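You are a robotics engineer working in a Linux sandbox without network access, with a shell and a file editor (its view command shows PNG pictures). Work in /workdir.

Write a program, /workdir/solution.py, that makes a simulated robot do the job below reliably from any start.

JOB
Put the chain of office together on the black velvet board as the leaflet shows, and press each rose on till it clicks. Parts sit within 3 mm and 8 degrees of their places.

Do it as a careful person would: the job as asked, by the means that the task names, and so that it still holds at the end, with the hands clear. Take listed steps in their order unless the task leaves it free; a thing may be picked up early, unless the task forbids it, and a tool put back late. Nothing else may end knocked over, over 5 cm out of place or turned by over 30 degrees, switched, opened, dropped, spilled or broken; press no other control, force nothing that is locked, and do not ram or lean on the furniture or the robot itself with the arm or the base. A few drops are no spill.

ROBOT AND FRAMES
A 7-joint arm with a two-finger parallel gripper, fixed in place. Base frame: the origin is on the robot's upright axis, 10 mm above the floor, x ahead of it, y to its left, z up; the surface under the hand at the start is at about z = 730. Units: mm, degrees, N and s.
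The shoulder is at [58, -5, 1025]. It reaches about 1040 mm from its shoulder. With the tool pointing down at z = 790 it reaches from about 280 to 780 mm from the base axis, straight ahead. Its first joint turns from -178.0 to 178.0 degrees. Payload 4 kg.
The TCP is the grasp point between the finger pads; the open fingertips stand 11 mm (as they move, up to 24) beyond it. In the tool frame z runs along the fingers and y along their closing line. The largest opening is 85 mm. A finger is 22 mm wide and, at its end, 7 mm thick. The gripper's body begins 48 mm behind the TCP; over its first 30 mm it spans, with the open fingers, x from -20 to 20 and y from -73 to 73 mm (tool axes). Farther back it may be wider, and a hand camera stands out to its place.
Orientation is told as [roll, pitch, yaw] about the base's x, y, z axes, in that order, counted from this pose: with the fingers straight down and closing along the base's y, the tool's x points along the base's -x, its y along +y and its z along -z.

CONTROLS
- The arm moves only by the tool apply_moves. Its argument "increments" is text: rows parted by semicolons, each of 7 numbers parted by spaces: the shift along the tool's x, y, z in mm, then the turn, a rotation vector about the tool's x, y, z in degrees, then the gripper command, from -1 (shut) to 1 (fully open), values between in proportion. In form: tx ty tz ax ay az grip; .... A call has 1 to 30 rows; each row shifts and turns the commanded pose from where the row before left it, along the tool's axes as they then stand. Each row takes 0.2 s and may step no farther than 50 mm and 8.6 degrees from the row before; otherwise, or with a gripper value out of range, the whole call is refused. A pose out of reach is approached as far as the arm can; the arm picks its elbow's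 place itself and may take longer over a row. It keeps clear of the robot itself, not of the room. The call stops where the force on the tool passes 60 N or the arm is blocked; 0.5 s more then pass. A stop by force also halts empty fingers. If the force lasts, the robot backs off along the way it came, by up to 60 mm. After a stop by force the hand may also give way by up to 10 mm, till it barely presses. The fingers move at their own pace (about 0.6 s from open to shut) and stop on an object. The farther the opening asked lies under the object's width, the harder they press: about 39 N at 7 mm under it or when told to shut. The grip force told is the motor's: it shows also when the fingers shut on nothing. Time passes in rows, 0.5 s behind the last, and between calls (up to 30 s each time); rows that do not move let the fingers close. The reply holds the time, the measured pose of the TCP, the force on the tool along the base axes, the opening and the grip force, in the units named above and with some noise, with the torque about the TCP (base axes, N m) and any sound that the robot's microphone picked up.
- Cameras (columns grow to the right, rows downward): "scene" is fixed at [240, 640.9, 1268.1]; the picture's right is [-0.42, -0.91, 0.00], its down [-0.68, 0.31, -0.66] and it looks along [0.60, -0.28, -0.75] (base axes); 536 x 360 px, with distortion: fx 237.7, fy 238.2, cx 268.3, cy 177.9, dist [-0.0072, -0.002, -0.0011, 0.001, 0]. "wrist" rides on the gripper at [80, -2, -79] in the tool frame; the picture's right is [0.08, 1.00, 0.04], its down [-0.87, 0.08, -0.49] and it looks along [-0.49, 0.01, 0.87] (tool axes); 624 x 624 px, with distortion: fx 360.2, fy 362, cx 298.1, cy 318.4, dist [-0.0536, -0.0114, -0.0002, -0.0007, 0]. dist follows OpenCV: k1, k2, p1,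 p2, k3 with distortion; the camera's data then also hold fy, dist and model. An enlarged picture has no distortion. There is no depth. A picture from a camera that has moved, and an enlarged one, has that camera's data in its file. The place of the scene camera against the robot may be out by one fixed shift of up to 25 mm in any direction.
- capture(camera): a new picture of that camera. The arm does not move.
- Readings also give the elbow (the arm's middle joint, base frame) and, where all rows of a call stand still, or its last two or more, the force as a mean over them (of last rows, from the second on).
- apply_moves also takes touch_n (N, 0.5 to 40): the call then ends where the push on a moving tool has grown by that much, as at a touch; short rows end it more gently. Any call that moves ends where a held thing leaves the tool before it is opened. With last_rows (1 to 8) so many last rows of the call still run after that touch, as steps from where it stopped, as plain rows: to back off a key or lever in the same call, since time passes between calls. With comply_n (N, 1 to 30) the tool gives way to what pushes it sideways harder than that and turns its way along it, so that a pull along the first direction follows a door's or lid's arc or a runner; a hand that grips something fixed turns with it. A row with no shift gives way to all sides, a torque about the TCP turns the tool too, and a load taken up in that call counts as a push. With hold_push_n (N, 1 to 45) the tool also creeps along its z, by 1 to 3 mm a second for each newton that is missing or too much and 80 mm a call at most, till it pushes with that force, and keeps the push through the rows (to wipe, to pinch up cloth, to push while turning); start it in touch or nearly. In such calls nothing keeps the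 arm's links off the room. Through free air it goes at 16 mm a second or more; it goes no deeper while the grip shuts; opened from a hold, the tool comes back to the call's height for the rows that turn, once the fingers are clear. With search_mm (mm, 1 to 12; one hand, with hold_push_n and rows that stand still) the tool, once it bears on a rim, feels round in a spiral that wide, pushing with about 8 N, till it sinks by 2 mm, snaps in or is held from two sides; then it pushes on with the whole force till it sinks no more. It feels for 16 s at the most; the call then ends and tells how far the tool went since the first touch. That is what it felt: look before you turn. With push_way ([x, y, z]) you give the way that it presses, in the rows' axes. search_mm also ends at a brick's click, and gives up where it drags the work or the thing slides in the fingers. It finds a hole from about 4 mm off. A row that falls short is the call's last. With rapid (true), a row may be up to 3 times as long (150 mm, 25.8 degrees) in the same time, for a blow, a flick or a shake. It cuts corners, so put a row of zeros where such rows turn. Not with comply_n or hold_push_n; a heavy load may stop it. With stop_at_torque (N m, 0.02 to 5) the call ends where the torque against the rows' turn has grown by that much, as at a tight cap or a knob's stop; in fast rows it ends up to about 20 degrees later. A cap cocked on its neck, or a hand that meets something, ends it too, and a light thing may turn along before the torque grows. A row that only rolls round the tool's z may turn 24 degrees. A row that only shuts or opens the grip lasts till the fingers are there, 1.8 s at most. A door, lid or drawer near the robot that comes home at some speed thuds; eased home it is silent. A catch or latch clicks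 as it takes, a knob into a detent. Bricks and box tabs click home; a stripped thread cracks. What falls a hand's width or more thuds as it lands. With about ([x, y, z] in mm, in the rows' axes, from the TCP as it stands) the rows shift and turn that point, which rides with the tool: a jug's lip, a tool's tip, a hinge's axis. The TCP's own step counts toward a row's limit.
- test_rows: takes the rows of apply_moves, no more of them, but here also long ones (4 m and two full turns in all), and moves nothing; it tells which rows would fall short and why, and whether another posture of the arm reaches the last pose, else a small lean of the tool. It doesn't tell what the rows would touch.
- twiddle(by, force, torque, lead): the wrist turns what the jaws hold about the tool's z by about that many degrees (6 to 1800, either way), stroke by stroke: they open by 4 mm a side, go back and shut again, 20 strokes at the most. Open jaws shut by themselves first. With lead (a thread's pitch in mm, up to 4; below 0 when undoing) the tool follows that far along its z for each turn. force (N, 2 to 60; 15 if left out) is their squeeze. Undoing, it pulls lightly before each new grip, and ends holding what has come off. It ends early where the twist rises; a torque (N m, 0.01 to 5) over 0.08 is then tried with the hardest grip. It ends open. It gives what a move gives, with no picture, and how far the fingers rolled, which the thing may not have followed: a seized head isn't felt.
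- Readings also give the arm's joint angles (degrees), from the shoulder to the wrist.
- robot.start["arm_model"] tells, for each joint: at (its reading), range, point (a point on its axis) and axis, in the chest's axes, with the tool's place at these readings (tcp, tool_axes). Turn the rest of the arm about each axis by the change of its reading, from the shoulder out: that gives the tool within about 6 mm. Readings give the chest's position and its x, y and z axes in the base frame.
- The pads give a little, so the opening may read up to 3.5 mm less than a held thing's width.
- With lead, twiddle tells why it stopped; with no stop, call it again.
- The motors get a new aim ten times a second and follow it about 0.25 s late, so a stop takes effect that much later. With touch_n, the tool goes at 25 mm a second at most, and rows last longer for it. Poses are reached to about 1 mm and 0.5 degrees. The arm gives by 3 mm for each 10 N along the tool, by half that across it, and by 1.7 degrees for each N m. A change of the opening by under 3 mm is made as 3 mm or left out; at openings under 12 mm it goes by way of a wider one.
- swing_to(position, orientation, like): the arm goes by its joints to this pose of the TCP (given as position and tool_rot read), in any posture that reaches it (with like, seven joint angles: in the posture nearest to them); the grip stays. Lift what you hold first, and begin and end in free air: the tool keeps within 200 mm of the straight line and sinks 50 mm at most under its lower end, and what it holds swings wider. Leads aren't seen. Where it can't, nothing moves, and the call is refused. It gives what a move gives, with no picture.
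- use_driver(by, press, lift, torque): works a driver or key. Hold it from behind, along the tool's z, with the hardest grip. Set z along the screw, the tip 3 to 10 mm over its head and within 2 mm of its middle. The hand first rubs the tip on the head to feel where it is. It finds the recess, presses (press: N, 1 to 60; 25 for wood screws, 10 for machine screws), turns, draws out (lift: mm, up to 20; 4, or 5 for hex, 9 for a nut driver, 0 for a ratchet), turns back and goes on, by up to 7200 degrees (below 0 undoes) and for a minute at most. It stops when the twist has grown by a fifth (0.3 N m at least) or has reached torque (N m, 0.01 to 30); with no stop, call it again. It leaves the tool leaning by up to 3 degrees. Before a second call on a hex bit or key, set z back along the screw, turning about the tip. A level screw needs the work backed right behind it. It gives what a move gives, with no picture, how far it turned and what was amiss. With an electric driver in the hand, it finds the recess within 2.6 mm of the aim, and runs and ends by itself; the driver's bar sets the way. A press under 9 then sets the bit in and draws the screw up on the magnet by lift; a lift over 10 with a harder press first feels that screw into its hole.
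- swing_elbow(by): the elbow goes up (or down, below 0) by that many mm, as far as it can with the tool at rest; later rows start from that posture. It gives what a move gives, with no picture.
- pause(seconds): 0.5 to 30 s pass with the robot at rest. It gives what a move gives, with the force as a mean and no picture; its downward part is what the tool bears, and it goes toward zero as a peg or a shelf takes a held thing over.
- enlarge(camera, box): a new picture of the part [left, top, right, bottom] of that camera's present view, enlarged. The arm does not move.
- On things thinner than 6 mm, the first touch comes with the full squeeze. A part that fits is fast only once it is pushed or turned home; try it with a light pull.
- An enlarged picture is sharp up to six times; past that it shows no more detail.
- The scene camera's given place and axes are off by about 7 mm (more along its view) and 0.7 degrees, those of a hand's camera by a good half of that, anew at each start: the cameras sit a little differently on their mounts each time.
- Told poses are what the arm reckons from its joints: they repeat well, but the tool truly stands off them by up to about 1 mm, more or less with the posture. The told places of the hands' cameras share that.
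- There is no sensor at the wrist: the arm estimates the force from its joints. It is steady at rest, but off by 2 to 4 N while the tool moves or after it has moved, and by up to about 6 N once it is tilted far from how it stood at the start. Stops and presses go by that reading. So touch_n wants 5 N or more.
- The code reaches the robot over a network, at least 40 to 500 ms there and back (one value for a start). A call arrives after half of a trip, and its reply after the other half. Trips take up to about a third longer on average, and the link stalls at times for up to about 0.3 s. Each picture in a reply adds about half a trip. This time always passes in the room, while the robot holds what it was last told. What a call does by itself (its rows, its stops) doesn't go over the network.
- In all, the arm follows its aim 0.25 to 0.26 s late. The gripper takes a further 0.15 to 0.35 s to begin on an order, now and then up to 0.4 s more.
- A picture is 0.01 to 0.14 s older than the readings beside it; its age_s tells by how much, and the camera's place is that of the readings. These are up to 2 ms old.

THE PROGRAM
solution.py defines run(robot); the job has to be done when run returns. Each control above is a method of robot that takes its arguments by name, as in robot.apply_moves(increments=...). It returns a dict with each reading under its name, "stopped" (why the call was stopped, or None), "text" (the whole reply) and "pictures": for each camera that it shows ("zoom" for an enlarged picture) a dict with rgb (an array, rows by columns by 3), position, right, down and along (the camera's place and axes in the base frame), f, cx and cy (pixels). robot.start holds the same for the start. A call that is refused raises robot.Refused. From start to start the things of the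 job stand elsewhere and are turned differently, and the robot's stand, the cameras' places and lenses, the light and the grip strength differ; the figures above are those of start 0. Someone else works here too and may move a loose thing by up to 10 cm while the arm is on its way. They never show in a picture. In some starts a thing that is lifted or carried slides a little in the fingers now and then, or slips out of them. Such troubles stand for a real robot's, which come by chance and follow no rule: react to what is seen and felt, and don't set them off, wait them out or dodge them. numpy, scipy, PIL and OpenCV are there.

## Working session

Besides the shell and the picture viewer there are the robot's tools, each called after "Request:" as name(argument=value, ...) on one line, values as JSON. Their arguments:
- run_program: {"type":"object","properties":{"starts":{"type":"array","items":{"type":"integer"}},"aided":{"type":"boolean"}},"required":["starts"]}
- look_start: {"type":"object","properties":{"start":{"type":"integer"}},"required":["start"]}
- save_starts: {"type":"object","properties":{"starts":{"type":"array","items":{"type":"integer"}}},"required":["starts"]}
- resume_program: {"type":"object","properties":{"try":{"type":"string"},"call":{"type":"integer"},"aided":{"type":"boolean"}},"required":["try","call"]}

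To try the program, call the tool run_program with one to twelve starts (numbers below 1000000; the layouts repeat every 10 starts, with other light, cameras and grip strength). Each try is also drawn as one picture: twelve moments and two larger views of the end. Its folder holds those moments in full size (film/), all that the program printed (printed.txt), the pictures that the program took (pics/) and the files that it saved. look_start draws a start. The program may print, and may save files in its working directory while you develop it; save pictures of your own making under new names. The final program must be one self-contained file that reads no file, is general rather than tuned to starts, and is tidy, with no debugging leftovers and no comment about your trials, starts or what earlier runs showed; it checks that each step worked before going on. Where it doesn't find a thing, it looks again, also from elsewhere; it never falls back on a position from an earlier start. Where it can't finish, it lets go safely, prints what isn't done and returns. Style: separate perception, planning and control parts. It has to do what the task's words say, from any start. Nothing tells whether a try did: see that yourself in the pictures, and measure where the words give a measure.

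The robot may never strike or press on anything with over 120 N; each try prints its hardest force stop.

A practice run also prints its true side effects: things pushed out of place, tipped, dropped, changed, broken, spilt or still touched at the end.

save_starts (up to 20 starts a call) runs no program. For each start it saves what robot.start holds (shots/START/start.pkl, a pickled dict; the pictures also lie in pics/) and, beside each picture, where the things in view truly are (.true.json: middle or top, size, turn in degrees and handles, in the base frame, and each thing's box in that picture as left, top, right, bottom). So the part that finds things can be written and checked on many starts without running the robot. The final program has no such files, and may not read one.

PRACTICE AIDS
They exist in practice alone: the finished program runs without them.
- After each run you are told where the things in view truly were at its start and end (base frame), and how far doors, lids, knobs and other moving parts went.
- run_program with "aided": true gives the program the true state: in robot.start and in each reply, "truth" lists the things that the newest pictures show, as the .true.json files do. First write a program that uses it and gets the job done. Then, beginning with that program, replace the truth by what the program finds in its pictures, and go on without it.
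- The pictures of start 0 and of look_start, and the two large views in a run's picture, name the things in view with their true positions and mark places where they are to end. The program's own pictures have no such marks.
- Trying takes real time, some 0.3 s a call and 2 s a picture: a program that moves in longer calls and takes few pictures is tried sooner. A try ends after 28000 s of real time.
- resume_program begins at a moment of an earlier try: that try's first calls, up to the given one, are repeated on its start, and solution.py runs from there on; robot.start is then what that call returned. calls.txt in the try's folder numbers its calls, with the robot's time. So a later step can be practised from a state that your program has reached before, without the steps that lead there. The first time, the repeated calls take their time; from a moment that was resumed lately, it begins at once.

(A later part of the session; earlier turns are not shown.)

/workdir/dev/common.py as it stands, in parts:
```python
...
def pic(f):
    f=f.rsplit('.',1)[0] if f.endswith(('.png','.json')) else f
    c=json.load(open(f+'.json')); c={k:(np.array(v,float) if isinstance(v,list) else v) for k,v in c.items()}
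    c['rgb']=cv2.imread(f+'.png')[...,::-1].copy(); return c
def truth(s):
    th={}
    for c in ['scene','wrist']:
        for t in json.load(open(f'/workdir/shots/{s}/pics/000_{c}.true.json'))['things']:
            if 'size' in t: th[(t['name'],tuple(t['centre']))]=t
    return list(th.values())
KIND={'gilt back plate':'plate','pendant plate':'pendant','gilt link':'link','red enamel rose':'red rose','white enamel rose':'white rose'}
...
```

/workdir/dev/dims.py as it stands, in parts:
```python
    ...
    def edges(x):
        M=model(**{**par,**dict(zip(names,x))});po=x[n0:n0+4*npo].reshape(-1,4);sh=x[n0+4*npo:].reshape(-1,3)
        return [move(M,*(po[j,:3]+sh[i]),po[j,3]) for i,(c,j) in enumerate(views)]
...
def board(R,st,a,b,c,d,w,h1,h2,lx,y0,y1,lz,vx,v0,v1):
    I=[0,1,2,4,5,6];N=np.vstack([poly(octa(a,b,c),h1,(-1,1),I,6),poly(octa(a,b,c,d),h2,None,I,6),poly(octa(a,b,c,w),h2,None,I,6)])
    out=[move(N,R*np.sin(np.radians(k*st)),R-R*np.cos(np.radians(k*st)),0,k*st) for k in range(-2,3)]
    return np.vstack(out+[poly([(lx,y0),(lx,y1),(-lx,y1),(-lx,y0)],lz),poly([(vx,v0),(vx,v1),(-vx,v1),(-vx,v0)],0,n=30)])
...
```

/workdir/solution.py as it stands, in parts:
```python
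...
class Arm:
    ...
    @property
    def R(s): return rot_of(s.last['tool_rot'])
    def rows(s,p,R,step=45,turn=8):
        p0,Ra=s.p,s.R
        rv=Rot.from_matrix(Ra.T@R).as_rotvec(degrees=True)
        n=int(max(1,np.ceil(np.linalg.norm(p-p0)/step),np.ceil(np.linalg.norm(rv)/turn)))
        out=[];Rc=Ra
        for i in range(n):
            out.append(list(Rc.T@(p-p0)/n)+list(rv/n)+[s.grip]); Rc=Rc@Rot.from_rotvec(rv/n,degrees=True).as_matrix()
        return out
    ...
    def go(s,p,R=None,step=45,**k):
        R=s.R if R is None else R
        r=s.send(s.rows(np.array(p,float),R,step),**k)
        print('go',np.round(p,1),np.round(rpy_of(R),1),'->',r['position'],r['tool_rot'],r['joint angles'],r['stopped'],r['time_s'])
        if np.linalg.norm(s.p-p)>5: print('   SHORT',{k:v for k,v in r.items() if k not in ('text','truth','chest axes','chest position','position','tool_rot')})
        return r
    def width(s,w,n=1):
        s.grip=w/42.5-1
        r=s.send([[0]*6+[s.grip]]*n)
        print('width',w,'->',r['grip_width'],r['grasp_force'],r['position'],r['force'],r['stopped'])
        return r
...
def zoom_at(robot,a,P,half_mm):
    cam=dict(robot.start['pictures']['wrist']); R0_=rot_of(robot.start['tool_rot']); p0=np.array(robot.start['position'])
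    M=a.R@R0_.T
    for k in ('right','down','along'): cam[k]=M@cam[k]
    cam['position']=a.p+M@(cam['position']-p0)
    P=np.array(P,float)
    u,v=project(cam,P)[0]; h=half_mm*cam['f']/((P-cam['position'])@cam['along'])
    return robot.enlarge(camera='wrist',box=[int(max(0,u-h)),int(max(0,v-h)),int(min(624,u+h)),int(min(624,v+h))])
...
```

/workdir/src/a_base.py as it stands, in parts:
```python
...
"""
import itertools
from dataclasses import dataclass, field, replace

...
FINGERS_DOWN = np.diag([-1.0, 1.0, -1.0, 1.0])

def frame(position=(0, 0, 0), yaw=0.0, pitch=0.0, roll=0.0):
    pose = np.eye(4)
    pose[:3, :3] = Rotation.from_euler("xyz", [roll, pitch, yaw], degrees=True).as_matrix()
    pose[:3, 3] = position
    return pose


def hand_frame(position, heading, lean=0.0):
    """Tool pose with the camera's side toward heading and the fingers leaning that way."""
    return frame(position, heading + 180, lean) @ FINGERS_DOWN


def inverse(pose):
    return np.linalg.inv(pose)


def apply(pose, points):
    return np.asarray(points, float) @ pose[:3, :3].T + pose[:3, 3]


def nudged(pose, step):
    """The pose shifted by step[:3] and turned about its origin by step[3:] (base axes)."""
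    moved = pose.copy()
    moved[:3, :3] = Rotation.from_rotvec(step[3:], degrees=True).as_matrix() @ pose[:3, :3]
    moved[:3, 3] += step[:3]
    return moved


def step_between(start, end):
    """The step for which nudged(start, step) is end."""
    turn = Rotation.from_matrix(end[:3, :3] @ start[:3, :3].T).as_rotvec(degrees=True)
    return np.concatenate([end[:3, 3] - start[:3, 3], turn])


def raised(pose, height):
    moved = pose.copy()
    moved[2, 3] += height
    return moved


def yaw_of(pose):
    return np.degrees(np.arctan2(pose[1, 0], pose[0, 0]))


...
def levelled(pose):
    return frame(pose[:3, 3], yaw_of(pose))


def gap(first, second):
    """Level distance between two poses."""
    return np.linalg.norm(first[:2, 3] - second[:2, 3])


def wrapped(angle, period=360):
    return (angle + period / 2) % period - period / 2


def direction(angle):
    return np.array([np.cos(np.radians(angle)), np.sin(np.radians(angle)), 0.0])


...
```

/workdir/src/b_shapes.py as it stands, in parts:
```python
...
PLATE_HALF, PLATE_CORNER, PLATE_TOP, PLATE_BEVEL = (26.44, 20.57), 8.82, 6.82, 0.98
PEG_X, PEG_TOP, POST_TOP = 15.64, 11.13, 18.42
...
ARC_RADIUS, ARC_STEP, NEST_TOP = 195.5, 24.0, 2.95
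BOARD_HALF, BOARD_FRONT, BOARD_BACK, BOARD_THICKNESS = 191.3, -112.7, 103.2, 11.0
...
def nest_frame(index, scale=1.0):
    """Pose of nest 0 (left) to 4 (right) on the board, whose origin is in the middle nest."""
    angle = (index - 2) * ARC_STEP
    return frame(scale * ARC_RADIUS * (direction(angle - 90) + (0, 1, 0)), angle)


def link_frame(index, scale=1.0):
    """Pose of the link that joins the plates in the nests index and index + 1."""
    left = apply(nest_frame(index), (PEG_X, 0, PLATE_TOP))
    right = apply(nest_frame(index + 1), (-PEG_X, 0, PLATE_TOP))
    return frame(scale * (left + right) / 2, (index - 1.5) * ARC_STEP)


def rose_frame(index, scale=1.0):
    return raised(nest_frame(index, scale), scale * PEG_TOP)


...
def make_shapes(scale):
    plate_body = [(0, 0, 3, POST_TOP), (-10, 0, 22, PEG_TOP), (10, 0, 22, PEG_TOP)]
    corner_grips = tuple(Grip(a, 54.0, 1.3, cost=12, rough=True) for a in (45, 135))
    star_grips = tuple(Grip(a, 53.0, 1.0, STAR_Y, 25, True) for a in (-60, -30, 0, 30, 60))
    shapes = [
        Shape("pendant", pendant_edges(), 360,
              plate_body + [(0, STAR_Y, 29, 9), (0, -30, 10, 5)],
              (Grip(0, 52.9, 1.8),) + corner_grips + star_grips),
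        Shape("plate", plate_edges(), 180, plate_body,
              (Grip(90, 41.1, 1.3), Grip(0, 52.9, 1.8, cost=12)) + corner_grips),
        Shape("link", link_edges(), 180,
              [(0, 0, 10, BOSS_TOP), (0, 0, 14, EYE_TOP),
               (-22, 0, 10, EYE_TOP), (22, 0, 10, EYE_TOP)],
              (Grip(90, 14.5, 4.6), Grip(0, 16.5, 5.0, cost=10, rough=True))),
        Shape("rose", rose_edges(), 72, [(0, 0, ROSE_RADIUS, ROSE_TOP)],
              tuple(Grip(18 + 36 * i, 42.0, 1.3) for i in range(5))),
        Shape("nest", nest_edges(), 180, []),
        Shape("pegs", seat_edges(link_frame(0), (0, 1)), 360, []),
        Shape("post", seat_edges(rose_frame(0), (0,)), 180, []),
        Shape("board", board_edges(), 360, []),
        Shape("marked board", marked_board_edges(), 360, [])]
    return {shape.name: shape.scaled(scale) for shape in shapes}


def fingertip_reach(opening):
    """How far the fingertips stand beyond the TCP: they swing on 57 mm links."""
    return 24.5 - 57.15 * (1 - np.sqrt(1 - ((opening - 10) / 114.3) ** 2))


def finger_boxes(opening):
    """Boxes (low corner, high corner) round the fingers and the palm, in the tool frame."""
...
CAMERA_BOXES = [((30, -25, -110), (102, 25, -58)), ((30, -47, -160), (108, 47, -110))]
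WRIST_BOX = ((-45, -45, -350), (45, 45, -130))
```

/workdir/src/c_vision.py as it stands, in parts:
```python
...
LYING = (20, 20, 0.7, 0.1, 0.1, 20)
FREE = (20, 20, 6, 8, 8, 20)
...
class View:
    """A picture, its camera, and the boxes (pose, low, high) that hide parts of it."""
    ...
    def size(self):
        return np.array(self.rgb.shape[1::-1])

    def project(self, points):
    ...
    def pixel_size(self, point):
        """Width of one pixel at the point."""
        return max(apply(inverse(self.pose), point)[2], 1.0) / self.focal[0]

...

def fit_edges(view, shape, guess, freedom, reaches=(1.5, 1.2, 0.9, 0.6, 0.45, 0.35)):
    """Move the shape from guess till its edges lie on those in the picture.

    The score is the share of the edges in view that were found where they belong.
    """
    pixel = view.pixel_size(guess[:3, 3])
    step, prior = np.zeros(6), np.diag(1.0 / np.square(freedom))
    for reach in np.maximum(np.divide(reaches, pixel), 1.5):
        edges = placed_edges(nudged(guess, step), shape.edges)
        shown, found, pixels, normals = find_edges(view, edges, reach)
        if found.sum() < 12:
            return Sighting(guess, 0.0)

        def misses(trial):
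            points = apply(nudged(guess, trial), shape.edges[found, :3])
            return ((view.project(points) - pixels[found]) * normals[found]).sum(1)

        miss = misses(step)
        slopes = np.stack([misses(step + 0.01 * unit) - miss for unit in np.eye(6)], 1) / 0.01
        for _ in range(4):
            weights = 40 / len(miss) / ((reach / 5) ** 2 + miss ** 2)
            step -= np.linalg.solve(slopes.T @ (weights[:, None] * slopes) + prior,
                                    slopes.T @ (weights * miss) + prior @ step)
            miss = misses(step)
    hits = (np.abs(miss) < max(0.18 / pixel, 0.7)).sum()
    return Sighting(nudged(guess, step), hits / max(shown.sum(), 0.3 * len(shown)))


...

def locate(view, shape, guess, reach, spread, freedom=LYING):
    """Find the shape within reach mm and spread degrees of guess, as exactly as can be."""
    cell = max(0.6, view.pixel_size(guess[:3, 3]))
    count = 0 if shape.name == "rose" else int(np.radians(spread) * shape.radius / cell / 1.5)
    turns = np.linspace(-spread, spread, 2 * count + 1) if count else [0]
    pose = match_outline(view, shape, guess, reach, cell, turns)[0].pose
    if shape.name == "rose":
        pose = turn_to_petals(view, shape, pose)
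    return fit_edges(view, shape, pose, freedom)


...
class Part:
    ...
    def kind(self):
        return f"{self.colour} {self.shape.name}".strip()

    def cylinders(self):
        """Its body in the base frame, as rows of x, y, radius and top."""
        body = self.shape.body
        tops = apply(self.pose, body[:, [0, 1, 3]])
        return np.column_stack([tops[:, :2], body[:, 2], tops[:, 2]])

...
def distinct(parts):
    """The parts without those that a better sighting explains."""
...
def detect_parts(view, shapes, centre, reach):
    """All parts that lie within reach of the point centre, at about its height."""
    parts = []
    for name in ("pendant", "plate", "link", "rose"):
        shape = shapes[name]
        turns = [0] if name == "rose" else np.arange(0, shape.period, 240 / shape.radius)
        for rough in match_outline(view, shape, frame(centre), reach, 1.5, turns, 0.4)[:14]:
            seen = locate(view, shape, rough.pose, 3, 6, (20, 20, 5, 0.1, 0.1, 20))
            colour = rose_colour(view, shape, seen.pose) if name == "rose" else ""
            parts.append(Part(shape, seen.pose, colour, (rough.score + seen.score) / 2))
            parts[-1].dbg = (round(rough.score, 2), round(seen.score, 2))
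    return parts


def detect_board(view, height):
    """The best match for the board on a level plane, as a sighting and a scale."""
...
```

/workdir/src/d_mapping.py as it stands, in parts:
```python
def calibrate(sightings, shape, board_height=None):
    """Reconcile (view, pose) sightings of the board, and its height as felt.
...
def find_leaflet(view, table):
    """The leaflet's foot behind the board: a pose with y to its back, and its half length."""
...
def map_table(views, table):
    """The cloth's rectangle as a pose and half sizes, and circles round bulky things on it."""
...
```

```bash
cd /workdir && python - <<'EOF'
p='src/b_shapes.py';s=open(p).read()
s=s.replace("plate_body = [(0, 0, 3, POST_TOP), (-10, 0, 22, PEG_TOP), (10, 0, 22, PEG_TOP)]",
"plate_body = [(0, 0, 3, POST_TOP), (-PEG_X, 0, 2.5, PEG_TOP), (PEG_X, 0, 2.5, PEG_TOP),\n                  (-7.5, 0, 22.5, PLATE_TOP), (7.5, 0, 22.5, PLATE_TOP)]")
open(p,'w').write(s)
p='src/c_vision.py';s=open(p).read()
s=s.replace("def fit_edges(view, shape, guess, freedom, reaches=(1.5, 1.2, 0.9, 0.6, 0.45, 0.35)):\n    \"\"\"Move the shape from guess till its edges lie on those in the picture.",
"def fit_edges(view, shape, guess, freedom, slack):\n    \"\"\"Move the shape from guess till its edges lie on the picture's, up to slack mm away.")
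s=s.replace("for reach in np.maximum(np.divide(reaches, pixel), 1.5):","for reach in np.maximum(np.geomspace(slack, 0.35, 5 + round(slack)) / pixel, 1.5):")
s=s.replace("def locate(view, shape, guess, reach, spread, freedom=LYING):","def locate(view, shape, guess, reach, spread, freedom=LYING, slack=1.5):")
s=s.replace("return fit_edges(view, shape, pose, freedom)","return fit_edges(view, shape, pose, freedom, slack)")
s=s.replace("            parts[-1].dbg = (round(rough.score, 2), round(seen.score, 2))\n    return parts","    return [part for part in parts if part.score > 0.66]")
open(p,'w').write(s)
EOF
cat >> src/d_mapping.py <<'EOF'
class Site:
    """What is known of the table and of everything on it."""

    def __init__(self, board, scale):
        self.set_board(board, scale)
        self.parts = []
        self.bulky = np.zeros((0, 4))
        # Until they are seen, the leaflet counts as wide and close and the table as large.
        self.leaflet = self.table @ frame((0, BOARD_BACK * scale + 10, 0))
        self.leaflet_half = 250.0
        self.outline, self.outline_half = self.table, np.array([900.0, 600.0])

    def set_board(self, board, scale):
        self.board, self.scale, self.shapes = board, scale, make_shapes(scale)
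        self.table = raised(board, -BOARD_THICKNESS * scale)

    def board_distance(self, points):
        """How far the points are from the board with its frame; below 0 within it."""
        x, y, z = np.moveaxis(apply(inverse(self.board), points) / self.scale, -1, 0)
        sideways = np.maximum.reduce([np.abs(x) - BOARD_HALF, BOARD_FRONT - y, y - BOARD_BACK])
        return self.scale * np.maximum(sideways - BOARD_FRAME, z)

    def on_board(self, point):
        return self.board_distance([point[0], point[1], self.table[2, 3]]) < 0

    def ground(self, point):
        """The point of the board or the table that lies under this one."""
        return np.array([*point[:2], (self.board if self.on_board(point) else self.table)[2, 3]])

    def on_table(self, point):
        return (np.abs(apply(inverse(self.outline), point)[:2]) < self.outline_half).all()

    def leaflet_distance(self, points):
        x, y, z = np.moveaxis(apply(inverse(self.leaflet), points), -1, 0)
        half = self.leaflet_half
        return np.maximum.reduce([0.56 * z - 0.83 * y, np.abs(x) - half, y - half, z - 1.3 * half])

    def headroom(self, points):
        """Least distance of the points from the leaflet, bulky things and the room around."""
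        x, y, _ = apply(inverse(self.outline), points).T
        room = 70 + min(self.outline_half[0] - np.abs(x).max(), self.outline_half[1] - y.max())
        return min(room, self.leaflet_distance(points).min(), cylinder_distance(points, self.bulky))

    def elbowroom(self, points, part):
        """Least distance of the points from all parts but this one."""
        others = [other.cylinders() for other in self.parts if other is not part]
        return cylinder_distance(points, np.vstack([np.zeros((0, 4))] + others))


def cylinder_distance(points, cylinders):
    """Least distance of the points from upright cylinders, given as x, y, radius and top."""
    aside = np.linalg.norm(points[:, None, :2] - cylinders[:, :2], axis=-1) - cylinders[:, 2]
    return np.maximum(aside, points[:, None, 2] - cylinders[:, 3]).min(initial=1e3)


EOF
sed -i 's/^BOARD_HALF, BOARD_FRONT, BOARD_BACK, BOARD_THICKNESS = .*/BOARD_HALF, BOARD_FRONT, BOARD_BACK = 191.3, -112.7, 103.2\nBOARD_FRAME, BOARD_THICKNESS = 5.0, 11.0/' src/b_shapes.py
cat > src/e_planning.py <<'EOF'
# =============================================================================
# Planning
# =============================================================================

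LEANS = (0, 5, -5, 10, -10, 15, -15, 20, -20, 25, -25, 30, -30, 35, 40, 45, 50, 55, 60)
MOST_LEAN = {"pendant": 15, "plate": 15, "link": 15, "rose": 10}   # while fitting a part
CARRY_HEIGHT = 48.0     # of a carried part's underside over the board
FINGER_GAP = 5.5        # on each side of a part, before it is gripped
RELEASE_GAP = 3.0       # and after it is let go
FULLY_OPEN = 85.0


@dataclass(frozen=True, eq=False)
class Step:
    kind: str            # of the part that it takes
    place: str
    seat: str            # the shape that shows exactly where the part goes
    pose: np.ndarray
    depth: float         # how far the part sinks into or over its seat

    def __str__(self):
        return f"{self.kind} {self.place}"


def leaflet_steps(site):
    """The leaflet's steps in their order. Nests are counted from the left."""
    def plate(kind, i):
        return Step(kind, f"in nest {i + 1}", "nest", site.board @ nest_frame(i, site.scale),
                    NEST_TOP * site.scale)

    def link(i):
        return Step("link", f"between plates {i + 1} and {i + 2}", "pegs",
                    site.board @ link_frame(i, site.scale), (PEG_TOP - PLATE_TOP) * site.scale)

    def rose(colour, i):
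        return Step(f"{colour} rose", f"on plate {i + 1}", "post",
                    site.board @ rose_frame(i, site.scale), (POST_TOP - PEG_TOP) * site.scale)

    return ([plate("pendant", 2)] + [plate("plate", i) for i in (0, 1, 3, 4)]
            + [link(i) for i in range(4)]
            + [rose("red", i) for i in (0, 2, 4)] + [rose("white", i) for i in (1, 3)])


def shortfall(value, wanted):
    return max(0.0, wanted - value)


class Kinematics:
    """The arm with its elbow straight up."""

    def __init__(self, start):
        model = start["arm_model"]
        points = np.array(model["point"] + [model["tcp"]]) @ np.array(start["chest axes"])
        points += start["chest position"]
        self.shoulder = np.array([*points[0, :2], points[1, 2]])
        self.upper_arm, self.forearm, self.hand = np.linalg.norm(np.diff(points[1::2], axis=0),
                                                                 axis=1)
        self.limits = np.array(model["range"])

    def azimuth(self, point):
        x, y = point[:2] - self.shoulder[:2]
        return np.degrees(np.arctan2(y, x))

    def twist(self, pose):
        """How far the hand's camera side is turned from straight outward."""
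        return wrapped(yaw_of(pose[:, 1:]) + 90 - self.azimuth(pose[:3, 3]))

    def posture(self, pose):
        """The seven joint angles for a tool pose; out of reach, the elbow is straight."""
        def angle(first, second, axis):
            return np.arctan2(np.cross(first, second) @ axis, first @ second)

        fingers = pose[:3, 2]
        wrist = pose[:3, 3] - self.hand * fingers - self.shoulder
        bend = np.arccos(np.clip((wrist @ wrist - self.upper_arm ** 2 - self.forearm ** 2)
                                 / (2 * self.upper_arm * self.forearm), -1, 1))
        swing = np.arctan2(wrist[1], wrist[0])
        nod = (np.arctan2(np.hypot(*wrist[:2]), wrist[2])
               - np.arctan2(self.forearm * np.sin(bend),
                            self.upper_arm + self.forearm * np.cos(bend)))
        _, elbow_axis, forearm = Rotation.from_euler("yz", [nod + bend, swing]).as_matrix().T
        wrist_axis = np.cross(forearm, fingers) + 1e-6 * elbow_axis
        wrist_axis *= np.sign(wrist_axis @ elbow_axis) / np.linalg.norm(wrist_axis)
        return np.degrees([swing, nod, 0, bend, angle(elbow_axis, wrist_axis, -forearm),
                           angle(forearm, fingers, wrist_axis),
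                           angle(np.cross(fingers, wrist_axis), pose[:3, 0], -fingers)])

    def strain(self, pose):
        """A cost for coming near the joints' limits; infinite out of reach."""
        angles = self.posture(pose)
        spare = np.minimum(angles - self.limits[:, 0], self.limits[:, 1] - angles)
        spare[6] = min(spare[6], self.limits[6, 1] - abs(self.twist(pose)))
        if spare.min() < 1 or spare[6] < 8 or angles[3] < 10:
            return np.inf
        return (shortfall(angles[3], 35) + 2 * shortfall(spare[:6].min(), 5)
                + 0.4 * shortfall(spare[6], 45))


@functools.lru_cache(maxsize=None)
def hand_points(opening):
    """Points all over the hand and the wrist, in the tool frame."""
    points = []
    for low, high in finger_boxes(opening) + CAMERA_BOXES + [WRIST_BOX]:
        spacing = 7.5 if high[2] > 0 else 30
        axes = [np.linspace(a, b, int(np.ceil((b - a) / spacing)) + 1) for a, b in zip(low, high)]
        points += itertools.product(*axes)
    return np.array(points)


def hold_frame(grip, side, lean):
    """The tool's pose in the frame of a part that it holds."""
    tool = hand_frame((0, 0, 0), grip.across + side, lean)
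    tip = fingertip_reach(grip.width)
    # A leaning pad meets the part with its lower corner.
    contact = apply(tool, (-11 * np.clip(lean / 40, -1, 1), 0, tip))
    lowest = apply(tool, (-11 * np.sign(lean), 0, tip))[2]
    tool[:3, 3] = -contact[0], grip.centre_y - contact[1], grip.tip_height - lowest
    return tool


@dataclass
class Transfer:
    """How to take a part and where to put it: on its seat, or down for a better grip."""
    cost: float
    part: Part = None
    grip: Grip = None
    hold: np.ndarray = None
    goal: np.ndarray = None
    final: bool = False


class Planner:
    def __init__(self, kinematics, site):
        self.kinematics, self.site = kinematics, site

    def aloft(self, pose):
        """A part's pose raised to the height at which it is carried."""
        return raised(pose, self.site.board[2, 3] + CARRY_HEIGHT - pose[2, 3])

    def pose_cost(self, tool, opening):
        """A cost for strained joints and for coming near anything tall."""
        cost = self.kinematics.strain(tool)
        if cost == np.inf:
            return cost
        room = self.site.headroom(apply(tool, hand_points(round(opening))))
        return cost + 0.8 * shortfall(room, 30) + 10 * shortfall(room, 10) if room > 0 else np.inf

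    def hold_cost(self, part, pose, hold, opening):
        """A cost for taking up or putting down the part at this pose."""
        tool = pose @ hold
        cost = max(self.pose_cost(tool, opening), self.kinematics.strain(self.aloft(pose) @ hold))
        if cost == np.inf:
            return cost
        points = apply(tool, hand_points(round(opening)))
        points = points[points[:, 2] < pose[2, 3] + 45]
        room = self.site.elbowroom(points, part)
        if not self.site.on_board(pose[:3, 3]):
            room = min(room, self.site.board_distance(points).min())
        return cost + 2 * shortfall(room, 5) + 25 * shortfall(room, 1.5)

    def holds(self, part):
        """All ways to take the part, as (cost, grip, lean, hold), the cheapest first."""
        ways = []
        for grip, side, lean in itertools.product(part.shape.grips, (90, -90), LEANS):
            hold = hold_frame(grip, side, lean)
            cost = self.hold_cost(part, levelled(part.pose), hold, grip.width + 2 * FINGER_GAP)
            if cost < np.inf:
                ways.append((cost + grip.cost + abs(lean), grip, lean, hold))
        return sorted(ways, key=lambda way: way[0])

    def direct_transfer(self, part, holds, step):
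        best = Transfer(np.inf)
        for cost, grip, lean, hold in holds:
            if grip.rough or abs(lean) > MOST_LEAN[part.shape.name] or cost >= best.cost:
                continue
            for turn in np.arange(0, 360, part.shape.period):
                goal = step.pose @ frame(yaw=turn)
                total = cost + self.hold_cost(part, goal, hold, grip.width + 2 * RELEASE_GAP)
                if total < best.cost:
                    best = Transfer(total, part, grip, hold, goal, True)
        return best

    def resting_poses(self, part):
        """Poses on the bare front of the board where the part can be gripped anew."""
        middle = part.shape.edges[:, 1].min() / 2 + part.shape.edges[:, 1].max() / 2
        for x, turn in itertools.product((-140, 140, -100, 100), range(0, 360, 20)):
            spot = self.site.board @ frame(self.site.scale * np.array([x, -58, 0]), turn)
            pose = spot @ frame((0, -middle, 0))
            if self.site.elbowroom(apply(pose, part.shape.edges[::4, :3] * (1, 1, 0)), part) > 15:
                yield pose

    def staged_transfer(self, part, holds, step):
        """The best way to put the part where a direct transfer can take it on."""
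        options = []
        poses = list(self.resting_poses(part))
        for (cost, grip, _, hold), pose in itertools.product(holds[:3], poses):
            turn = self.kinematics.twist(pose @ hold) - self.kinematics.twist(part.pose @ hold)
            cost += self.hold_cost(part, pose, hold, grip.width + 2 * RELEASE_GAP)
            cost += 50 + gap(pose, part.pose) / 100 + abs(turn) / 30
            if cost < np.inf:
                options.append(Transfer(cost, part, grip, hold, pose))
        best = Transfer(np.inf)
        for option in sorted(options, key=lambda option: option.cost):
            if option.cost + 10 >= best.cost:
                break
            onward = self.onward_cost(part, option.goal, step)
            if option.cost + onward < best.cost:
                best = replace(option, cost=option.cost + onward)
        return best

    def onward_cost(self, part, pose, step):
        ways = []
        for grip, side, lean in itertools.product(part.shape.grips, (90, -90), (0, 10, -10)):
            if not grip.rough:
                hold = hold_frame(grip, side, lean)
                ways.append((self.kinematics.strain(pose @ hold) + grip.cost + abs(lean),
                             grip, lean, hold))
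        return self.direct_transfer(part, sorted(ways, key=lambda way: way[0]), step).cost

    def transfer(self, parts, step):
        """The best next transfer of one of the parts toward the step's seat, or None."""
        ways = [(part, self.holds(part)) for part in parts]
        options = [self.direct_transfer(part, holds, step) for part, holds in ways]
        if min(option.cost for option in options) > 70:
            options += [self.staged_transfer(part, holds, step) for part, holds in ways]
        best = min(options, key=lambda option: option.cost)
        return best if best.cost < np.inf else None

    def viewpoint(self, camera, point, distance, twist=0.0, lean=15.0):
        """A tool pose, about as asked, from which the camera sees the point past the fingers."""
        aim = camera + distance * np.array([-0.22, 0, 0.975])
        options = []
        for turn, tilt in itertools.product((0, 20, -20, 45, -45, 90, -90), range(-15, 60, 5)):
            tool = hand_frame(point, self.kinematics.azimuth(point) + twist + turn, tilt)
            tool = tool @ frame(-aim)
            if tool[2, 3] > self.site.board[2, 3] + CARRY_HEIGHT + 22:
                cost = 3 * self.pose_cost(tool, FULLY_OPEN) + abs(tilt - lean) + abs(turn) / 2
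                options.append((cost, tool))
        cost, tool = min(options, key=lambda option: option[0])
        return tool if cost < np.inf else None

    def sweep(self, start, end):
        """Poses on the line from start to end, turning the way that the last joint can go."""
        arm = self.kinematics
        turn = wrapped(arm.azimuth(end[:3, 3]) - arm.azimuth(start[:3, 3]))
        spin = np.array([0, 0, 0, 0, 0, turn + arm.twist(end) - arm.twist(start)])
        rest = step_between(start, nudged(end, -spin))
        count = max(np.linalg.norm(rest[:3]) / 32, (abs(spin[5]) + np.linalg.norm(rest[3:])) / 8)
        shares = np.linspace(0, 1, int(count) + 2)[1:]
        return [nudged(nudged(start, share * rest), share * spin) for share in shares]

    def route(self, start, end, opening, load=np.zeros((0, 3))):
        """Poses from start to end that keep the hand and its load (tool frame) clear."""
        points = np.vstack([hand_points(round(opening)), load])

        def room(pose):
            return self.site.headroom(apply(pose, points))

        def detours(pose):
            inward = -120 * direction(self.kinematics.azimuth(pose[:3, 3]))
            forward = -max(apply(inverse(self.site.board), pose[:3, 3])[1], 0)
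            return [[]] + [[frame(way) @ pose] for way in (inward, forward * self.site.board[:3, 1])]

        wanted = min(30, room(start) - 2, room(end) - 2)
        options = []
        for first, second in itertools.product(detours(start), detours(end)):
            stops = [start, *first, *second, end]
            poses = [pose for a, b in zip(stops, stops[1:]) for pose in self.sweep(a, b)]
            risk = 10 * shortfall(min(map(room, poses)), wanted)
            risk += 40 * any(self.kinematics.strain(pose) == np.inf for pose in poses[:-1])
            if not risk and len(stops) == 2:
                return poses
            options.append((risk + len(poses), poses))
        return min(options, key=lambda option: option[0])[1]


EOF
cat > src/f_control.py <<'EOF'
# =============================================================================
# Control
# =============================================================================

WORK_HEIGHT = 745.0     # about where the table is; its true height is measured
TOUCH = 7.0             # a push that counts as contact
GIVE = 0.3              # mm that the arm gives for each N along the tool
FOUND = 0.45            # the least score of a fit that counts


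class Setback(Exception):
    """Something went wrong that another attempt may mend."""


class Arm:
    """Moves the tool and keeps the newest reading."""

    def __init__(self, robot):
        self.robot, self.reading = robot, robot.start
        self.opening = FULLY_OPEN

    @property
    def pose(self):
        roll, pitch, yaw = self.reading["tool_rot"]
        return frame(self.reading["position"], yaw, pitch, roll) @ FINGERS_DOWN

    @property
    def width(self):
        return self.reading["grip_width"]

    def send(self, rows, **options):
        """Run rows of shifts and turns; tells whether all of them were carried out."""
        grip = 2 * self.opening / FULLY_OPEN - 1
        for first in range(0, len(rows), 30):
            text = "; ".join(" ".join(f"{value:.3f}" for value in (*row, grip))
                             for row in rows[first:first + 30])
            self.reading = self.robot.apply_moves(increments=text, **options)
            if self.reading["stopped"] or "out of reach" in self.reading["text"]:
                return False
        return True

    def follow(self, poses, **options):
        return self.send([step_between(np.eye(4), inverse(before) @ after)
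                          for before, after in zip([self.pose, *poses], poses)], **options)

    def go(self, target, stride=20.0, **options):
        """Go straight to the target, by stride mm a row at most."""
        step = step_between(self.pose, target)
        count = max(np.linalg.norm(step[:3]) / stride, np.linalg.norm(step[3:]) / 6)
        shares = np.linspace(0, 1, int(count) + 2)[1:]
        return self.follow([nudged(self.pose, share * step) for share in shares], **options)

    def settle(self, target, tolerance=0.35):
        """Take out what the arm fell short of the target or went beyond it."""
        for _ in range(3):
            step = step_between(self.pose, target)
            if np.linalg.norm(step * (1, 1, 0.3, 0.5, 0.5, 0.5)) < tolerance:
                return
            self.go(target, 3)

    def set_opening(self, opening):
        self.opening = float(np.clip(opening, 0, FULLY_OPEN))
        self.send(np.zeros((1, 6)))

    def swing(self, target, posture):
        angles = Rotation.from_matrix((target @ FINGERS_DOWN)[:3, :3]).as_euler("xyz", degrees=True)
        self.reading = self.robot.swing_to(position=target[:3, 3].tolist(),
                                           orientation=angles.tolist(), like=posture.tolist())

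    def raise_elbow(self):
        if abs(self.reading["joint angles"][2]) > 25:
            with contextlib.suppress(self.robot.Refused):
                self.reading = self.robot.swing_elbow(by=200)


class Eye:
    """Takes pictures with the hand's camera."""

    def __init__(self, robot, arm):
        self.robot, self.arm = robot, arm
        self.lens = View(robot.start["pictures"]["wrist"])
        self.mount = inverse(arm.pose) @ self.lens.told
        self.mount_error = np.eye(4)

    def tool_at(self, view):
        """The tool's pose when the picture was taken."""
        return view.told @ inverse(self.mount)

    def view_of(self, picture):
        view = View(picture, self.mount_error)
        view.blinds = [(self.tool_at(view), np.array(low), np.array(high))
                       for low, high in finger_boxes(self.arm.width)]
        return view

    def wide(self):
        return self.view_of(self.robot.capture(camera="wrist")["pictures"]["wrist"])

    def close(self, points, margin):
        """An enlarged picture of the points and of margin mm around them."""
        self.lens.pose = self.arm.pose @ self.mount @ self.mount_error
        pixels = np.clip(self.lens.project(points), 0, self.lens.size)
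        side = np.ptp(pixels, axis=0).max() + 2 * margin / self.lens.pixel_size(points.mean(0))
        side = int(np.clip(side, self.lens.size.min() / 6, self.lens.size.min()))
        corner = np.clip((pixels.min(0) + pixels.max(0) - side) / 2, 0, self.lens.size - side)
        left, top = corner.astype(int).tolist()
        reply = self.robot.enlarge(camera="wrist", box=[left, top, left + side, top + side])
        return self.view_of(reply["pictures"]["zoom"])


class Worker:
    def __init__(self, robot):
        self.robot = robot
        self.arm = Arm(robot)
        self.eye = Eye(robot, self.arm)
        self.kinematics = Kinematics(robot.start)
        self.site = self.planner = None
        self.placed = {}

    def travel(self, target, load=np.zeros((0, 3))):
        arm = self.arm
        for _ in range(3):
            arrived = arm.follow(self.planner.route(arm.pose, target, max(arm.width, arm.opening), load))
            if arm.reading["stopped"]:
                raise Setback(f"the arm stopped on its way: {arm.reading['stopped']}")
            arm.raise_elbow()
            if arrived:
                return
        raise Setback("the arm can't get there")

    def look_at(self, point, distance, twist=0.0, lean=15.0):
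        tool = self.planner.viewpoint(self.eye.mount[:3, 3], point, distance, twist, lean)
        if tool is None:
            raise Setback("there is no place to look from")
        self.travel(tool)

    def find_board(self):
        seen, _ = detect_board(View(self.robot.start["pictures"]["scene"]), WORK_HEIGHT)
        hints = [self.kinematics.azimuth(seen.pose[:3, 3])] if seen.score > 0.6 else []
        for azimuth in hints + [0, 45, 90, 20, -20, -45, -90]:
            spot = self.kinematics.shoulder + 400 * direction(azimuth)
            tool = hand_frame((*spot[:2], WORK_HEIGHT + 335), azimuth, 25)
            self.arm.swing(tool, self.kinematics.posture(tool))
            seen, scale = detect_board(self.eye.wide(), WORK_HEIGHT)
            if seen.score > 0.7:
                return seen.pose, scale
        raise Setback("the velvet board wasn't found")

    def survey(self):
        self.site = site = Site(*self.find_board())
        self.planner = Planner(self.kinematics, site)
        self.arm.opening = 0.0
        self.look_at(apply(site.board, (0, 60, 0)), 450, 0, 25)
        overview = self.eye.wide()
        site.leaflet, site.leaflet_half = find_leaflet(overview, site.table) or (site.leaflet, site.leaflet_half)
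        sightings = []
        first_scale, first_shape = site.scale, site.shapes["marked board"]
        for distance, twist, lean in ((450, 0, 25), (300, 0, 5), (260, -100, 20), (170, -90, 0), (260, 100, 20), (170, 90, 0), (170, 0, 0)):
            point = apply(site.board, (0, 20, 0))
            self.look_at(point, distance, twist, lean)
            view = self.eye.close(point[None], 0.5 * distance)
            seen = locate(view, site.shapes["marked board"], site.board, 25, 2, (20, 20, 30, 2, 2, 5), 5)
            if seen.score > FOUND:
                sightings.append((view, seen.pose @ np.diag([site.scale / first_scale] * 3 + [1])))
                self.eye.mount_error, board, size = calibrate(sightings, first_shape)
                site.set_board(board, size * first_scale)
                note("calib", step_between(np.eye(4), self.eye.mount_error), board[:3, 3], yaw_of(board), site.scale)
        height = self.feel(apply(site.board, (0, -55, 0)))
        note("felt", height, site.board[2, 3])
        self.eye.mount_error, board, size = calibrate(sightings, first_shape, height)
        site.set_board(board, size * first_scale)
        note("calib", step_between(np.eye(4), self.eye.mount_error), board[:3, 3], yaw_of(board), site.scale)
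        wides, found = [overview], []
        for x, y in ((-140, -90), (-420, -60), (-400, 210), (0, 110), (400, 210), (420, -60), (140, -90)):
            point = apply(site.table, (x, y, 0))
            self.look_at(point, 430, 0, 15)
            if abs(x) > 200:
                wides.append(self.eye.wide())
            view = self.eye.close(point[None], 240)
            found += detect_parts(view, site.shapes, point, 280)
            if x == 0:
                site.leaflet, site.leaflet_half = find_leaflet(self.eye.wide(), site.table) or (site.leaflet, site.leaflet_half)
        site.outline, site.outline_half, circles = map_table(wides, site.table)
        site.parts = distinct([part for part in found if site.on_table(part.pose[:3, 3])])
        top = site.table[2, 3]
        site.bulky = np.array([(x, y, r, top + 60) for x, y, r in circles
                               if r > 40 and site.elbowroom(np.array([[x, y, top]]), None) > 10]).reshape(-1, 4)
        note("bulky", site.bulky)

    def take(self, transfer):
        arm, part, planner = self.arm, transfer.part, self.planner
        arm.opening = transfer.grip.width + 2 * FINGER_GAP
        self.travel(planner.aloft(levelled(part.pose)) @ transfer.hold)
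        view = self.eye.close(apply(part.pose, part.shape.edges[:, :3]), 15)
        seen = locate(view, part.shape, part.pose, 12, 8)
        if seen.score < FOUND:
            raise Setback("moved")
        turn = yaw_of(seen.pose) - yaw_of(part.pose)
        part.pose = seen.pose @ frame(yaw=wrapped(turn, part.shape.period) - turn)
        grasp = frame(self.site.ground(part.pose[:3, 3]), yaw_of(part.pose)) @ transfer.hold
        arm.go(raised(grasp, 14))
        arm.settle(raised(grasp, 14), 0.7)
        arm.go(grasp, 3, touch_n=TOUCH)
        arm.set_opening(0)
        held = inverse(arm.pose) @ part.pose
        arm.go(planner.aloft(part.pose) @ inverse(held), 12)
        return held

    def put(self, transfer, held, step):
        arm, part, planner = self.arm, transfer.part, self.planner
        load = apply(held, part.shape.edges[::4, :3])
        goal = transfer.goal
        hover = planner.aloft(goal) @ inverse(held)
        back = -22 * direction(yaw_of(hover))
        self.travel(frame(back) @ hover, load)
        seat = self.site.shapes[step.seat]
        points = apply(arm.pose, load)
        if transfer.final:
            points = np.vstack([points, apply(step.pose, seat.edges[:, :3])])
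        view = self.eye.close(points, 8)
        seen = locate(view, part.shape, self.eye.tool_at(view) @ held, 8, 20, (5, 5, 1, 3, 3, 10), 2)
        held = inverse(self.eye.tool_at(view)) @ seen.pose
        note("in hand", step_between(np.eye(4), transfer.hold @ held))
        if transfer.final:
            at = locate(view, seat, step.pose, 5, 2)
            goal = at.pose @ inverse(step.pose) @ goal
            goal = frame((*goal[:2, 3], step.pose[2, 3]), yaw_of(goal))
        turn = yaw_of(seen.pose) - yaw_of(goal)
        goal = goal @ frame(yaw=turn - wrapped(turn, part.shape.period))
        tool = goal @ inverse(held)
        above = raised(tool, step.depth + 4)
        arm.go(above, 10)
        arm.settle(above)
        view = self.eye.close(apply(arm.pose, load), 20)
        seen = locate(view, part.shape, self.eye.tool_at(view) @ held, 3, 4, (5, 5, 1, 3, 3, 10))
        arm.go(raised(tool, -4), 1.5, touch_n=TOUCH)
        note("down", step_between(tool, arm.pose))
        if transfer.final and part.shape.name == "rose":
            for push in (12, 20, 28, 36, 44):
                arm.send(np.zeros((6, 6)), hold_push_n=push)
                note("pressed", step_between(tool, arm.pose))
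                if "click" in arm.reading["text"]:
                    break
        arm.go(raised(arm.pose, max(0, arm.reading["force"][2] - 3) * GIVE), 3)
        arm.set_opening(transfer.grip.width + 2 * RELEASE_GAP)
        arm.go(hover, 10)
        view = self.eye.close(apply(goal, part.shape.edges[:, :3]), 15)
        seen = locate(view, part.shape, goal, 6, 8, FREE, 2)
        part.pose = goal
        if transfer.final:
            self.placed[step] = part

    def carry_out(self, step):
        while step not in self.placed:
            loose = [p for p in self.site.parts if p.kind == step.kind and p not in self.placed.values()]
            transfer = self.planner.transfer(loose, step)
            self.put(transfer, self.take(transfer), step)


def run(robot):
    worker = Worker(robot)
    worker.survey()
    for step in leaflet_steps(worker.site):
        worker.carry_out(step)
EOF
sed -i 's/^import itertools$/import contextlib\nimport functools\nimport itertools/; s/from dataclasses import dataclass, field, replace/from dataclasses import dataclass, replace/' src/a_base.py
cat > dev/debug.py <<'EOF'


# ---- development hooks ----
import time as _time, traceback as _tb, pickle as _pk
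np.set_printoptions(precision=2, suppress=True, linewidth=200)
_L = [None]; _N = [0]; _T0 = _time.time(); _FITS = []
def note(*a):
    if _L[0]:
        _L[0].write("   " + " ".join(f"{x:.3f}" if isinstance(x, float) else str(x) for x in a) + "\n"); _L[0].flush()
_USUAL = {"stopped", "text", "time_s", "position", "tool_rot", "force", "moment", "grip_width", "grasp_force", "joint angles", "elbow", "chest position", "chest axes", "pictures", "truth"}
class _Proxy:
    def __init__(s, r): s._r = r; s.start = r.start; s.Refused = r.Refused
    def __getattr__(s, name):
        def call(**k):
            d = dict(k)
            if "increments" in d:
                R = np.array([[float(v) for v in r.split()] for r in d.pop("increments").split(";")])
                d = f"n={len(R)} d={R[:, :3].sum(0).round(1)} g={(R[-1, 6] + 1) * 42.5:.1f} {d or ''}"
            elif name == "swing_to": d = {a: np.round(b) for a, b in d.items()}
            try: r = getattr(s._r, name)(**k)
            except s.Refused as e:
                note("REFUSED", name, d, e); raise
            _N[0] += 1
            t = f"#{_N[0]} {name[:7]} {d}"
            if "position" in r:
                t += f" -> t={r['time_s']} p={r['position']} r={r['tool_rot']} F={r['force']} w={r['grip_width']}/{r['grasp_force']} q={np.round(r['joint angles']).astype(int).tolist()}"
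            if r.get("stopped"): t += f" STOP={r['stopped']}"
            x = {a: b for a, b in r.items() if a not in _USUAL and "mean" not in a}
            if x: t += f" X={x}"
            _L[0].write(t + "\n"); _L[0].flush()
            return r
        return call
_locate = locate; _depth = [0]
def locate(view, shape, guess, *a, **k):
    r = _locate(view, shape, guess, *a, **k)
    if not _depth[0]:
        note("locate", shape.name, f"s={r.score:.2f}", r.pose[:3, 3], f"yaw={yaw_of(r.pose):.1f}", "d=", step_between(guess, r.pose))
        _FITS.append((_N[0], shape.name, shape.edges, r.pose, view.pose, view.blinds, r.score))
    return r
_detect = detect_parts
def detect_parts(*a, **k):
    _depth[0] += 1
    try: r = _detect(*a, **k)
    finally: _depth[0] -= 1
    note("detect", [(p.kind, *p.pose[:3, 3].round().astype(int).tolist(), round(float(p.score), 2)) for p in distinct(r)])
    return r
_transfer = Planner.transfer
def _tr(self, parts, step, *a, **k):
    t0 = _time.time(); r = _transfer(self, parts, step, *a, **k)
    if r is None: note("PLAN", step, None)
    else: note("PLAN", step, f"cost={r.cost:.0f} final={r.final} from={r.part.pose[:3, 3].round()} across={r.grip.across} cy={r.grip.centre_y:.0f} lean={np.degrees(np.arcsin(r.hold[2, 0])):.0f} twist={self.kinematics.twist(r.part.pose @ r.hold):.0f}->{self.kinematics.twist(r.goal @ r.hold):.0f} ({_time.time() - t0:.1f}s)")
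    return r
Planner.transfer = _tr
_sb = Setback.__init__
def _sbi(self, *a):
    _sb(self, *a); note("SETBACK", *a)
Setback.__init__ = _sbi
_run = run
def run(robot):
    _L[0] = open("log.txt", "w")
    try: _run(_Proxy(robot))
    except Exception:
        note("CRASH", _tb.format_exc()); print(_tb.format_exc()[-600:])
    finally:
        note("END real", _time.time() - _T0); _pk.dump(_FITS, open("fits.pkl", "wb"))
EOF
cat > build.sh <<'EOF'
#!/bin/sh
# build.sh [final]
cd /workdir; cat src/[a-z]_*.py > solution.py
[ "$1" = final ] || cat dev/debug.py >> solution.py
python -c "import ast;ast.parse(open('/workdir/solution.py').read())" && wc -l solution.py
EOF
chmod +x build.sh; ./build.sh
cat > dev/t4.py <<'EOF'
from common import *
def site_of(s):
    T=truth(s);z=T[0]['foot_top_z'][0];L=s%10 or 10
    st=pickle.load(open(f'shots/{s}/start.pkl','rb'));sc=[t for t in T if 'pend' in t['name']][0]['size'][1]/114.5
    B=pickle.load(open(f'/tmp/b{L}.pkl','rb'));i=int(np.argmax([b[1] for b in B]))
    site=Site(frame((*B[i][0][:2,3],z+11*sc),yaw_of(B[i][0])),sc)
    v=View(pic(sorted(glob.glob(f'runs/007_start{L}/pics/*wrist.png'))[1:][i]))
    site.leaflet,site.leaflet_half=find_leaflet(v,raised(B[i][0],-11))
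    site.outline,site.outline_half=site.table@frame((0,88,0)),np.array([590,292.])
    for t in T:
        if t['name'] in KIND:
            k=KIND[t['name']].split();p=frame((*t['centre'][:2],z),t['yaw'])
            if k[-1]=='pendant':p=p@frame((0,36.5*sc,0))
            site.parts.append(Part(site.shapes[k[-1]],p,k[0] if len(k)>1 else ''))
    return st,site
if __name__=='__main__':
  for s in (10,1,2,3,4,5,6,7,8,9):
    st,site=site_of(s);pl=Planner(Kinematics(st),site);placed=[];o=[];t0=time.time()
    for step in leaflet_steps(site):
        for n in range(3):
            t=pl.transfer([p for p in site.parts if p.kind==step.kind and p not in placed],step)
            if t is None: o.append(f'{step}:NONE');break
            o.append(f"{step.kind[:2]}{'' if t.final else '*'}:{t.cost:.0f}/a{t.grip.across}/l{np.degrees(np.arcsin(t.hold[2,0])):.0f}")
            t.part.pose=t.goal
            if t.final: placed.append(t.part);break
    print(s,' '.join(o),f'{time.time()-t0:.0f}s')
EOF
python dev/t4.py
```

```text
1320 solution.py
10 pe*:88/a45/l20 pe:0/a0/l0 pl:0/a90/l0 pl:5/a90/l5 pl:17/a90/l-10 pl:41/a0/l15 li:0/a90/l0 li:0/a90/l0 li:0/a90/l0 li:0/a90/l0 re:0/a18/l0 re:0/a90/l0 re:0/a18/l0 wh:0/a18/l0 wh:0/a18/l0 3s
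1 pe*:89/a0/l35 pe:0/a0/l0 pl:0/a90/l0 pl:0/a90/l0 pl:5/a90/l5 pl:12/a90/l10 li:0/a90/l0 li:0/a90/l0 li:0/a90/l0 li:10/a90/l10 re:0/a54/l0 re:0/a90/l0 re:0/a54/l0 wh:0/a90/l0 wh:0/a162/l0 3s
2 pe*:112/a135/l45 pe:0/a0/l0 pl:0/a90/l0 pl:0/a90/l0 pl:0/a90/l0 pl:0/a90/l0 li:0/a90/l0 li:0/a90/l0 li:0/a90/l0 li:2/a90/l0 re:0/a54/l0 re:23/a126/l-5 re*:88/a18/l35 re:0/a54/l0 wh:0/a18/l0 wh*:73/a162/l20 wh:0/a18/l0 3s
3 pe:5/a0/l0 pl:0/a90/l0 pl:17/a90/l0 pl*:82/a90/l25 pl:0/a90/l0 pl*:115/a90/l50 pl:0/a90/l0 li:1/a90/l0 li:1/a90/l0 li:6/a90/l0 li*:79/a0/l15 li:1/a90/l0 re:0/a18/l0 re:10/a90/l10 re:14/a54/l0 wh:0/a18/l0 wh:2/a162/l0 3s
4 pe:10/a0/l0 pl:0/a90/l0 pl:0/a90/l0 pl:0/a90/l0 pl*:96/a135/l30 pl:0/a90/l0 li:0/a90/l0 li:0/a90/l0 li:0/a90/l0 li:0/a90/l0 re:0/a18/l0 re:0/a18/l0 re:52/a126/l10 wh:0/a18/l0 wh:6/a126/l5 3s
5 pe*:190/a0/l30 pe:3/a0/l0 pl:4/a90/l0 pl:0/a90/l0 pl:0/a90/l0 pl:5/a90/l0 li:0/a90/l0 li:0/a90/l0 li:28/a90/l10 li*:93/a0/l30 li:0/a90/l0 re:4/a162/l0 re:0/a54/l0 re:0/a18/l0 wh:0/a18/l0 wh:10/a18/l10 3s
6 pe:0/a0/l0 pl:0/a90/l0 pl:0/a90/l0 pl:27/a0/l15 pl*:84/a90/l30 pl:0/a90/l0 li:0/a90/l0 li:0/a90/l0 li:0/a90/l0 li*:78/a0/l15 li:0/a90/l0 re:0/a18/l0 re:0/a18/l0 re:1/a54/l0 wh:0/a18/l0 wh:2/a18/l0 3s
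7 pe:13/a0/l10 pl:5/a90/l5 pl:0/a90/l0 pl:0/a90/l0 pl:22/a90/l15 li:0/a90/l0 li:0/a90/l0 li:0/a90/l0 li:0/a90/l0 re:5/a18/l5 re:0/a18/l0 re:34/a18/l10 wh:0/a18/l0 wh*:85/a90/l30 wh:0/a18/l0 3s
8 pe*:96/a0/l30 pe:10/a0/l0 pl:0/a90/l0 pl:0/a90/l0 pl:0/a90/l0 pl:5/a90/l5 li:1/a90/l0 li:1/a90/l0 li:1/a90/l0 li*:102/a90/l-30 li:1/a90/l0 re:0/a18/l0 re:14/a18/l10 re:14/a162/l0 wh:0/a54/l0 wh:1/a162/l0 3s
9 pe:5/a0/l5 pl:0/a90/l0 pl:0/a90/l0 pl:0/a90/l0 pl*:124/a0/l50 pl:0/a90/l0 li:1/a90/l0 li:1/a90/l0 li:15/a90/l15 link between plates 4 and 5:NONE re:0/a18/l0 re:0/a18/l0 re:0/a54/l0 wh:0/a18/l0 wh:0/a18/l0 3s
```

Request:
run_program(starts=[0])

```text
start 0: the program ran to its end; ended at 38 s after 20 calls; force stops 0; side effects: none; picture: runs/008_start0/film.png
truly, at the start (base frame, mm): gilt back plate middle [401.0, 524.0, 740.0], turned -21.0 degrees; gilt back plate middle [583.0, 502.0, 740.0], turned 113.0 degrees; pendant plate middle [679.0, 538.0, 740.0], turned 69.0 degrees; gilt back plate middle [415.0, 617.0, 740.0], turned -108.0 degrees; gilt back plate middle [463.0, 686.0, 740.0], turned -46.0 degrees; gilt link middle [671.0, -98.0, 736.0], turned 91.0 degrees; gilt link middle [566.0, -157.0, 736.0], turned -167.0 degrees; gilt link middle [487.0, -297.0, 736.0], turned -111.0 degrees; gilt link middle [657.0, -263.0, 736.0], turned 8.0 degrees; red enamel rose middle [376.0, -176.0, 737.0], turned -87.0 degrees; white enamel rose middle [407.0, -63.0, 737.0], turned 120.0 degrees; red enamel rose middle [357.0, -293.0, 737.0], turned -15.0 degrees; white enamel rose middle [568.0, -82.0, 737.0], turned 101.0 degrees; red enamel rose middle [341.0, -116.0, 737.0], turned 151.0 degrees; chain leaflet middle [752.0, 209.0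, 868.0], turned -90.0 degrees
truly, at the end (base frame, mm): gilt back plate middle [401.0, 524.0, 740.0], turned -21.0 degrees; gilt back plate middle [583.0, 502.0, 740.0], turned 113.0 degrees; pendant plate middle [679.0, 538.0, 740.0], turned 69.0 degrees; gilt back plate middle [415.0, 617.0, 740.0], turned -108.0 degrees; gilt back plate middle [463.0, 686.0, 740.0], turned -46.0 degrees; gilt link middle [566.0, -157.0, 736.0], turned -167.0 degrees; gilt link middle [487.0, -297.0, 736.0], turned -111.0 degrees; gilt link middle [657.0, -263.0, 736.0], turned 8.0 degrees; red enamel rose middle [376.0, -176.0, 737.0], turned -87.0 degrees; white enamel rose middle [407.0, -63.0, 737.0], turned 120.0 degrees; red enamel rose middle [357.0, -293.0, 737.0], turned -15.0 degrees; white enamel rose middle [568.0, -82.0, 737.0], turned 101.0 degrees; red enamel rose middle [341.0, -116.0, 737.0], turned 151.0 degrees; chain leaflet middle [752.0, 209.0, 868.0], turned -90.0 degrees
Traceback (most recent call last):
  File "solution.py", line 1316, in run
    try: _run(_Proxy(robot))
         ~~~~^^^^^^^^^^^^^^^
  File "solution.py", line 1253, in run
    worker.survey()
    ~~~~~~~~~~~~~^^
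  File "solution.py", line 1159, in survey
    height = self.feel(apply(site.board, (0, -55, 0)))
             ^^^^^^^^^
AttributeError: 'Worker' object has no attribute 'feel'
```

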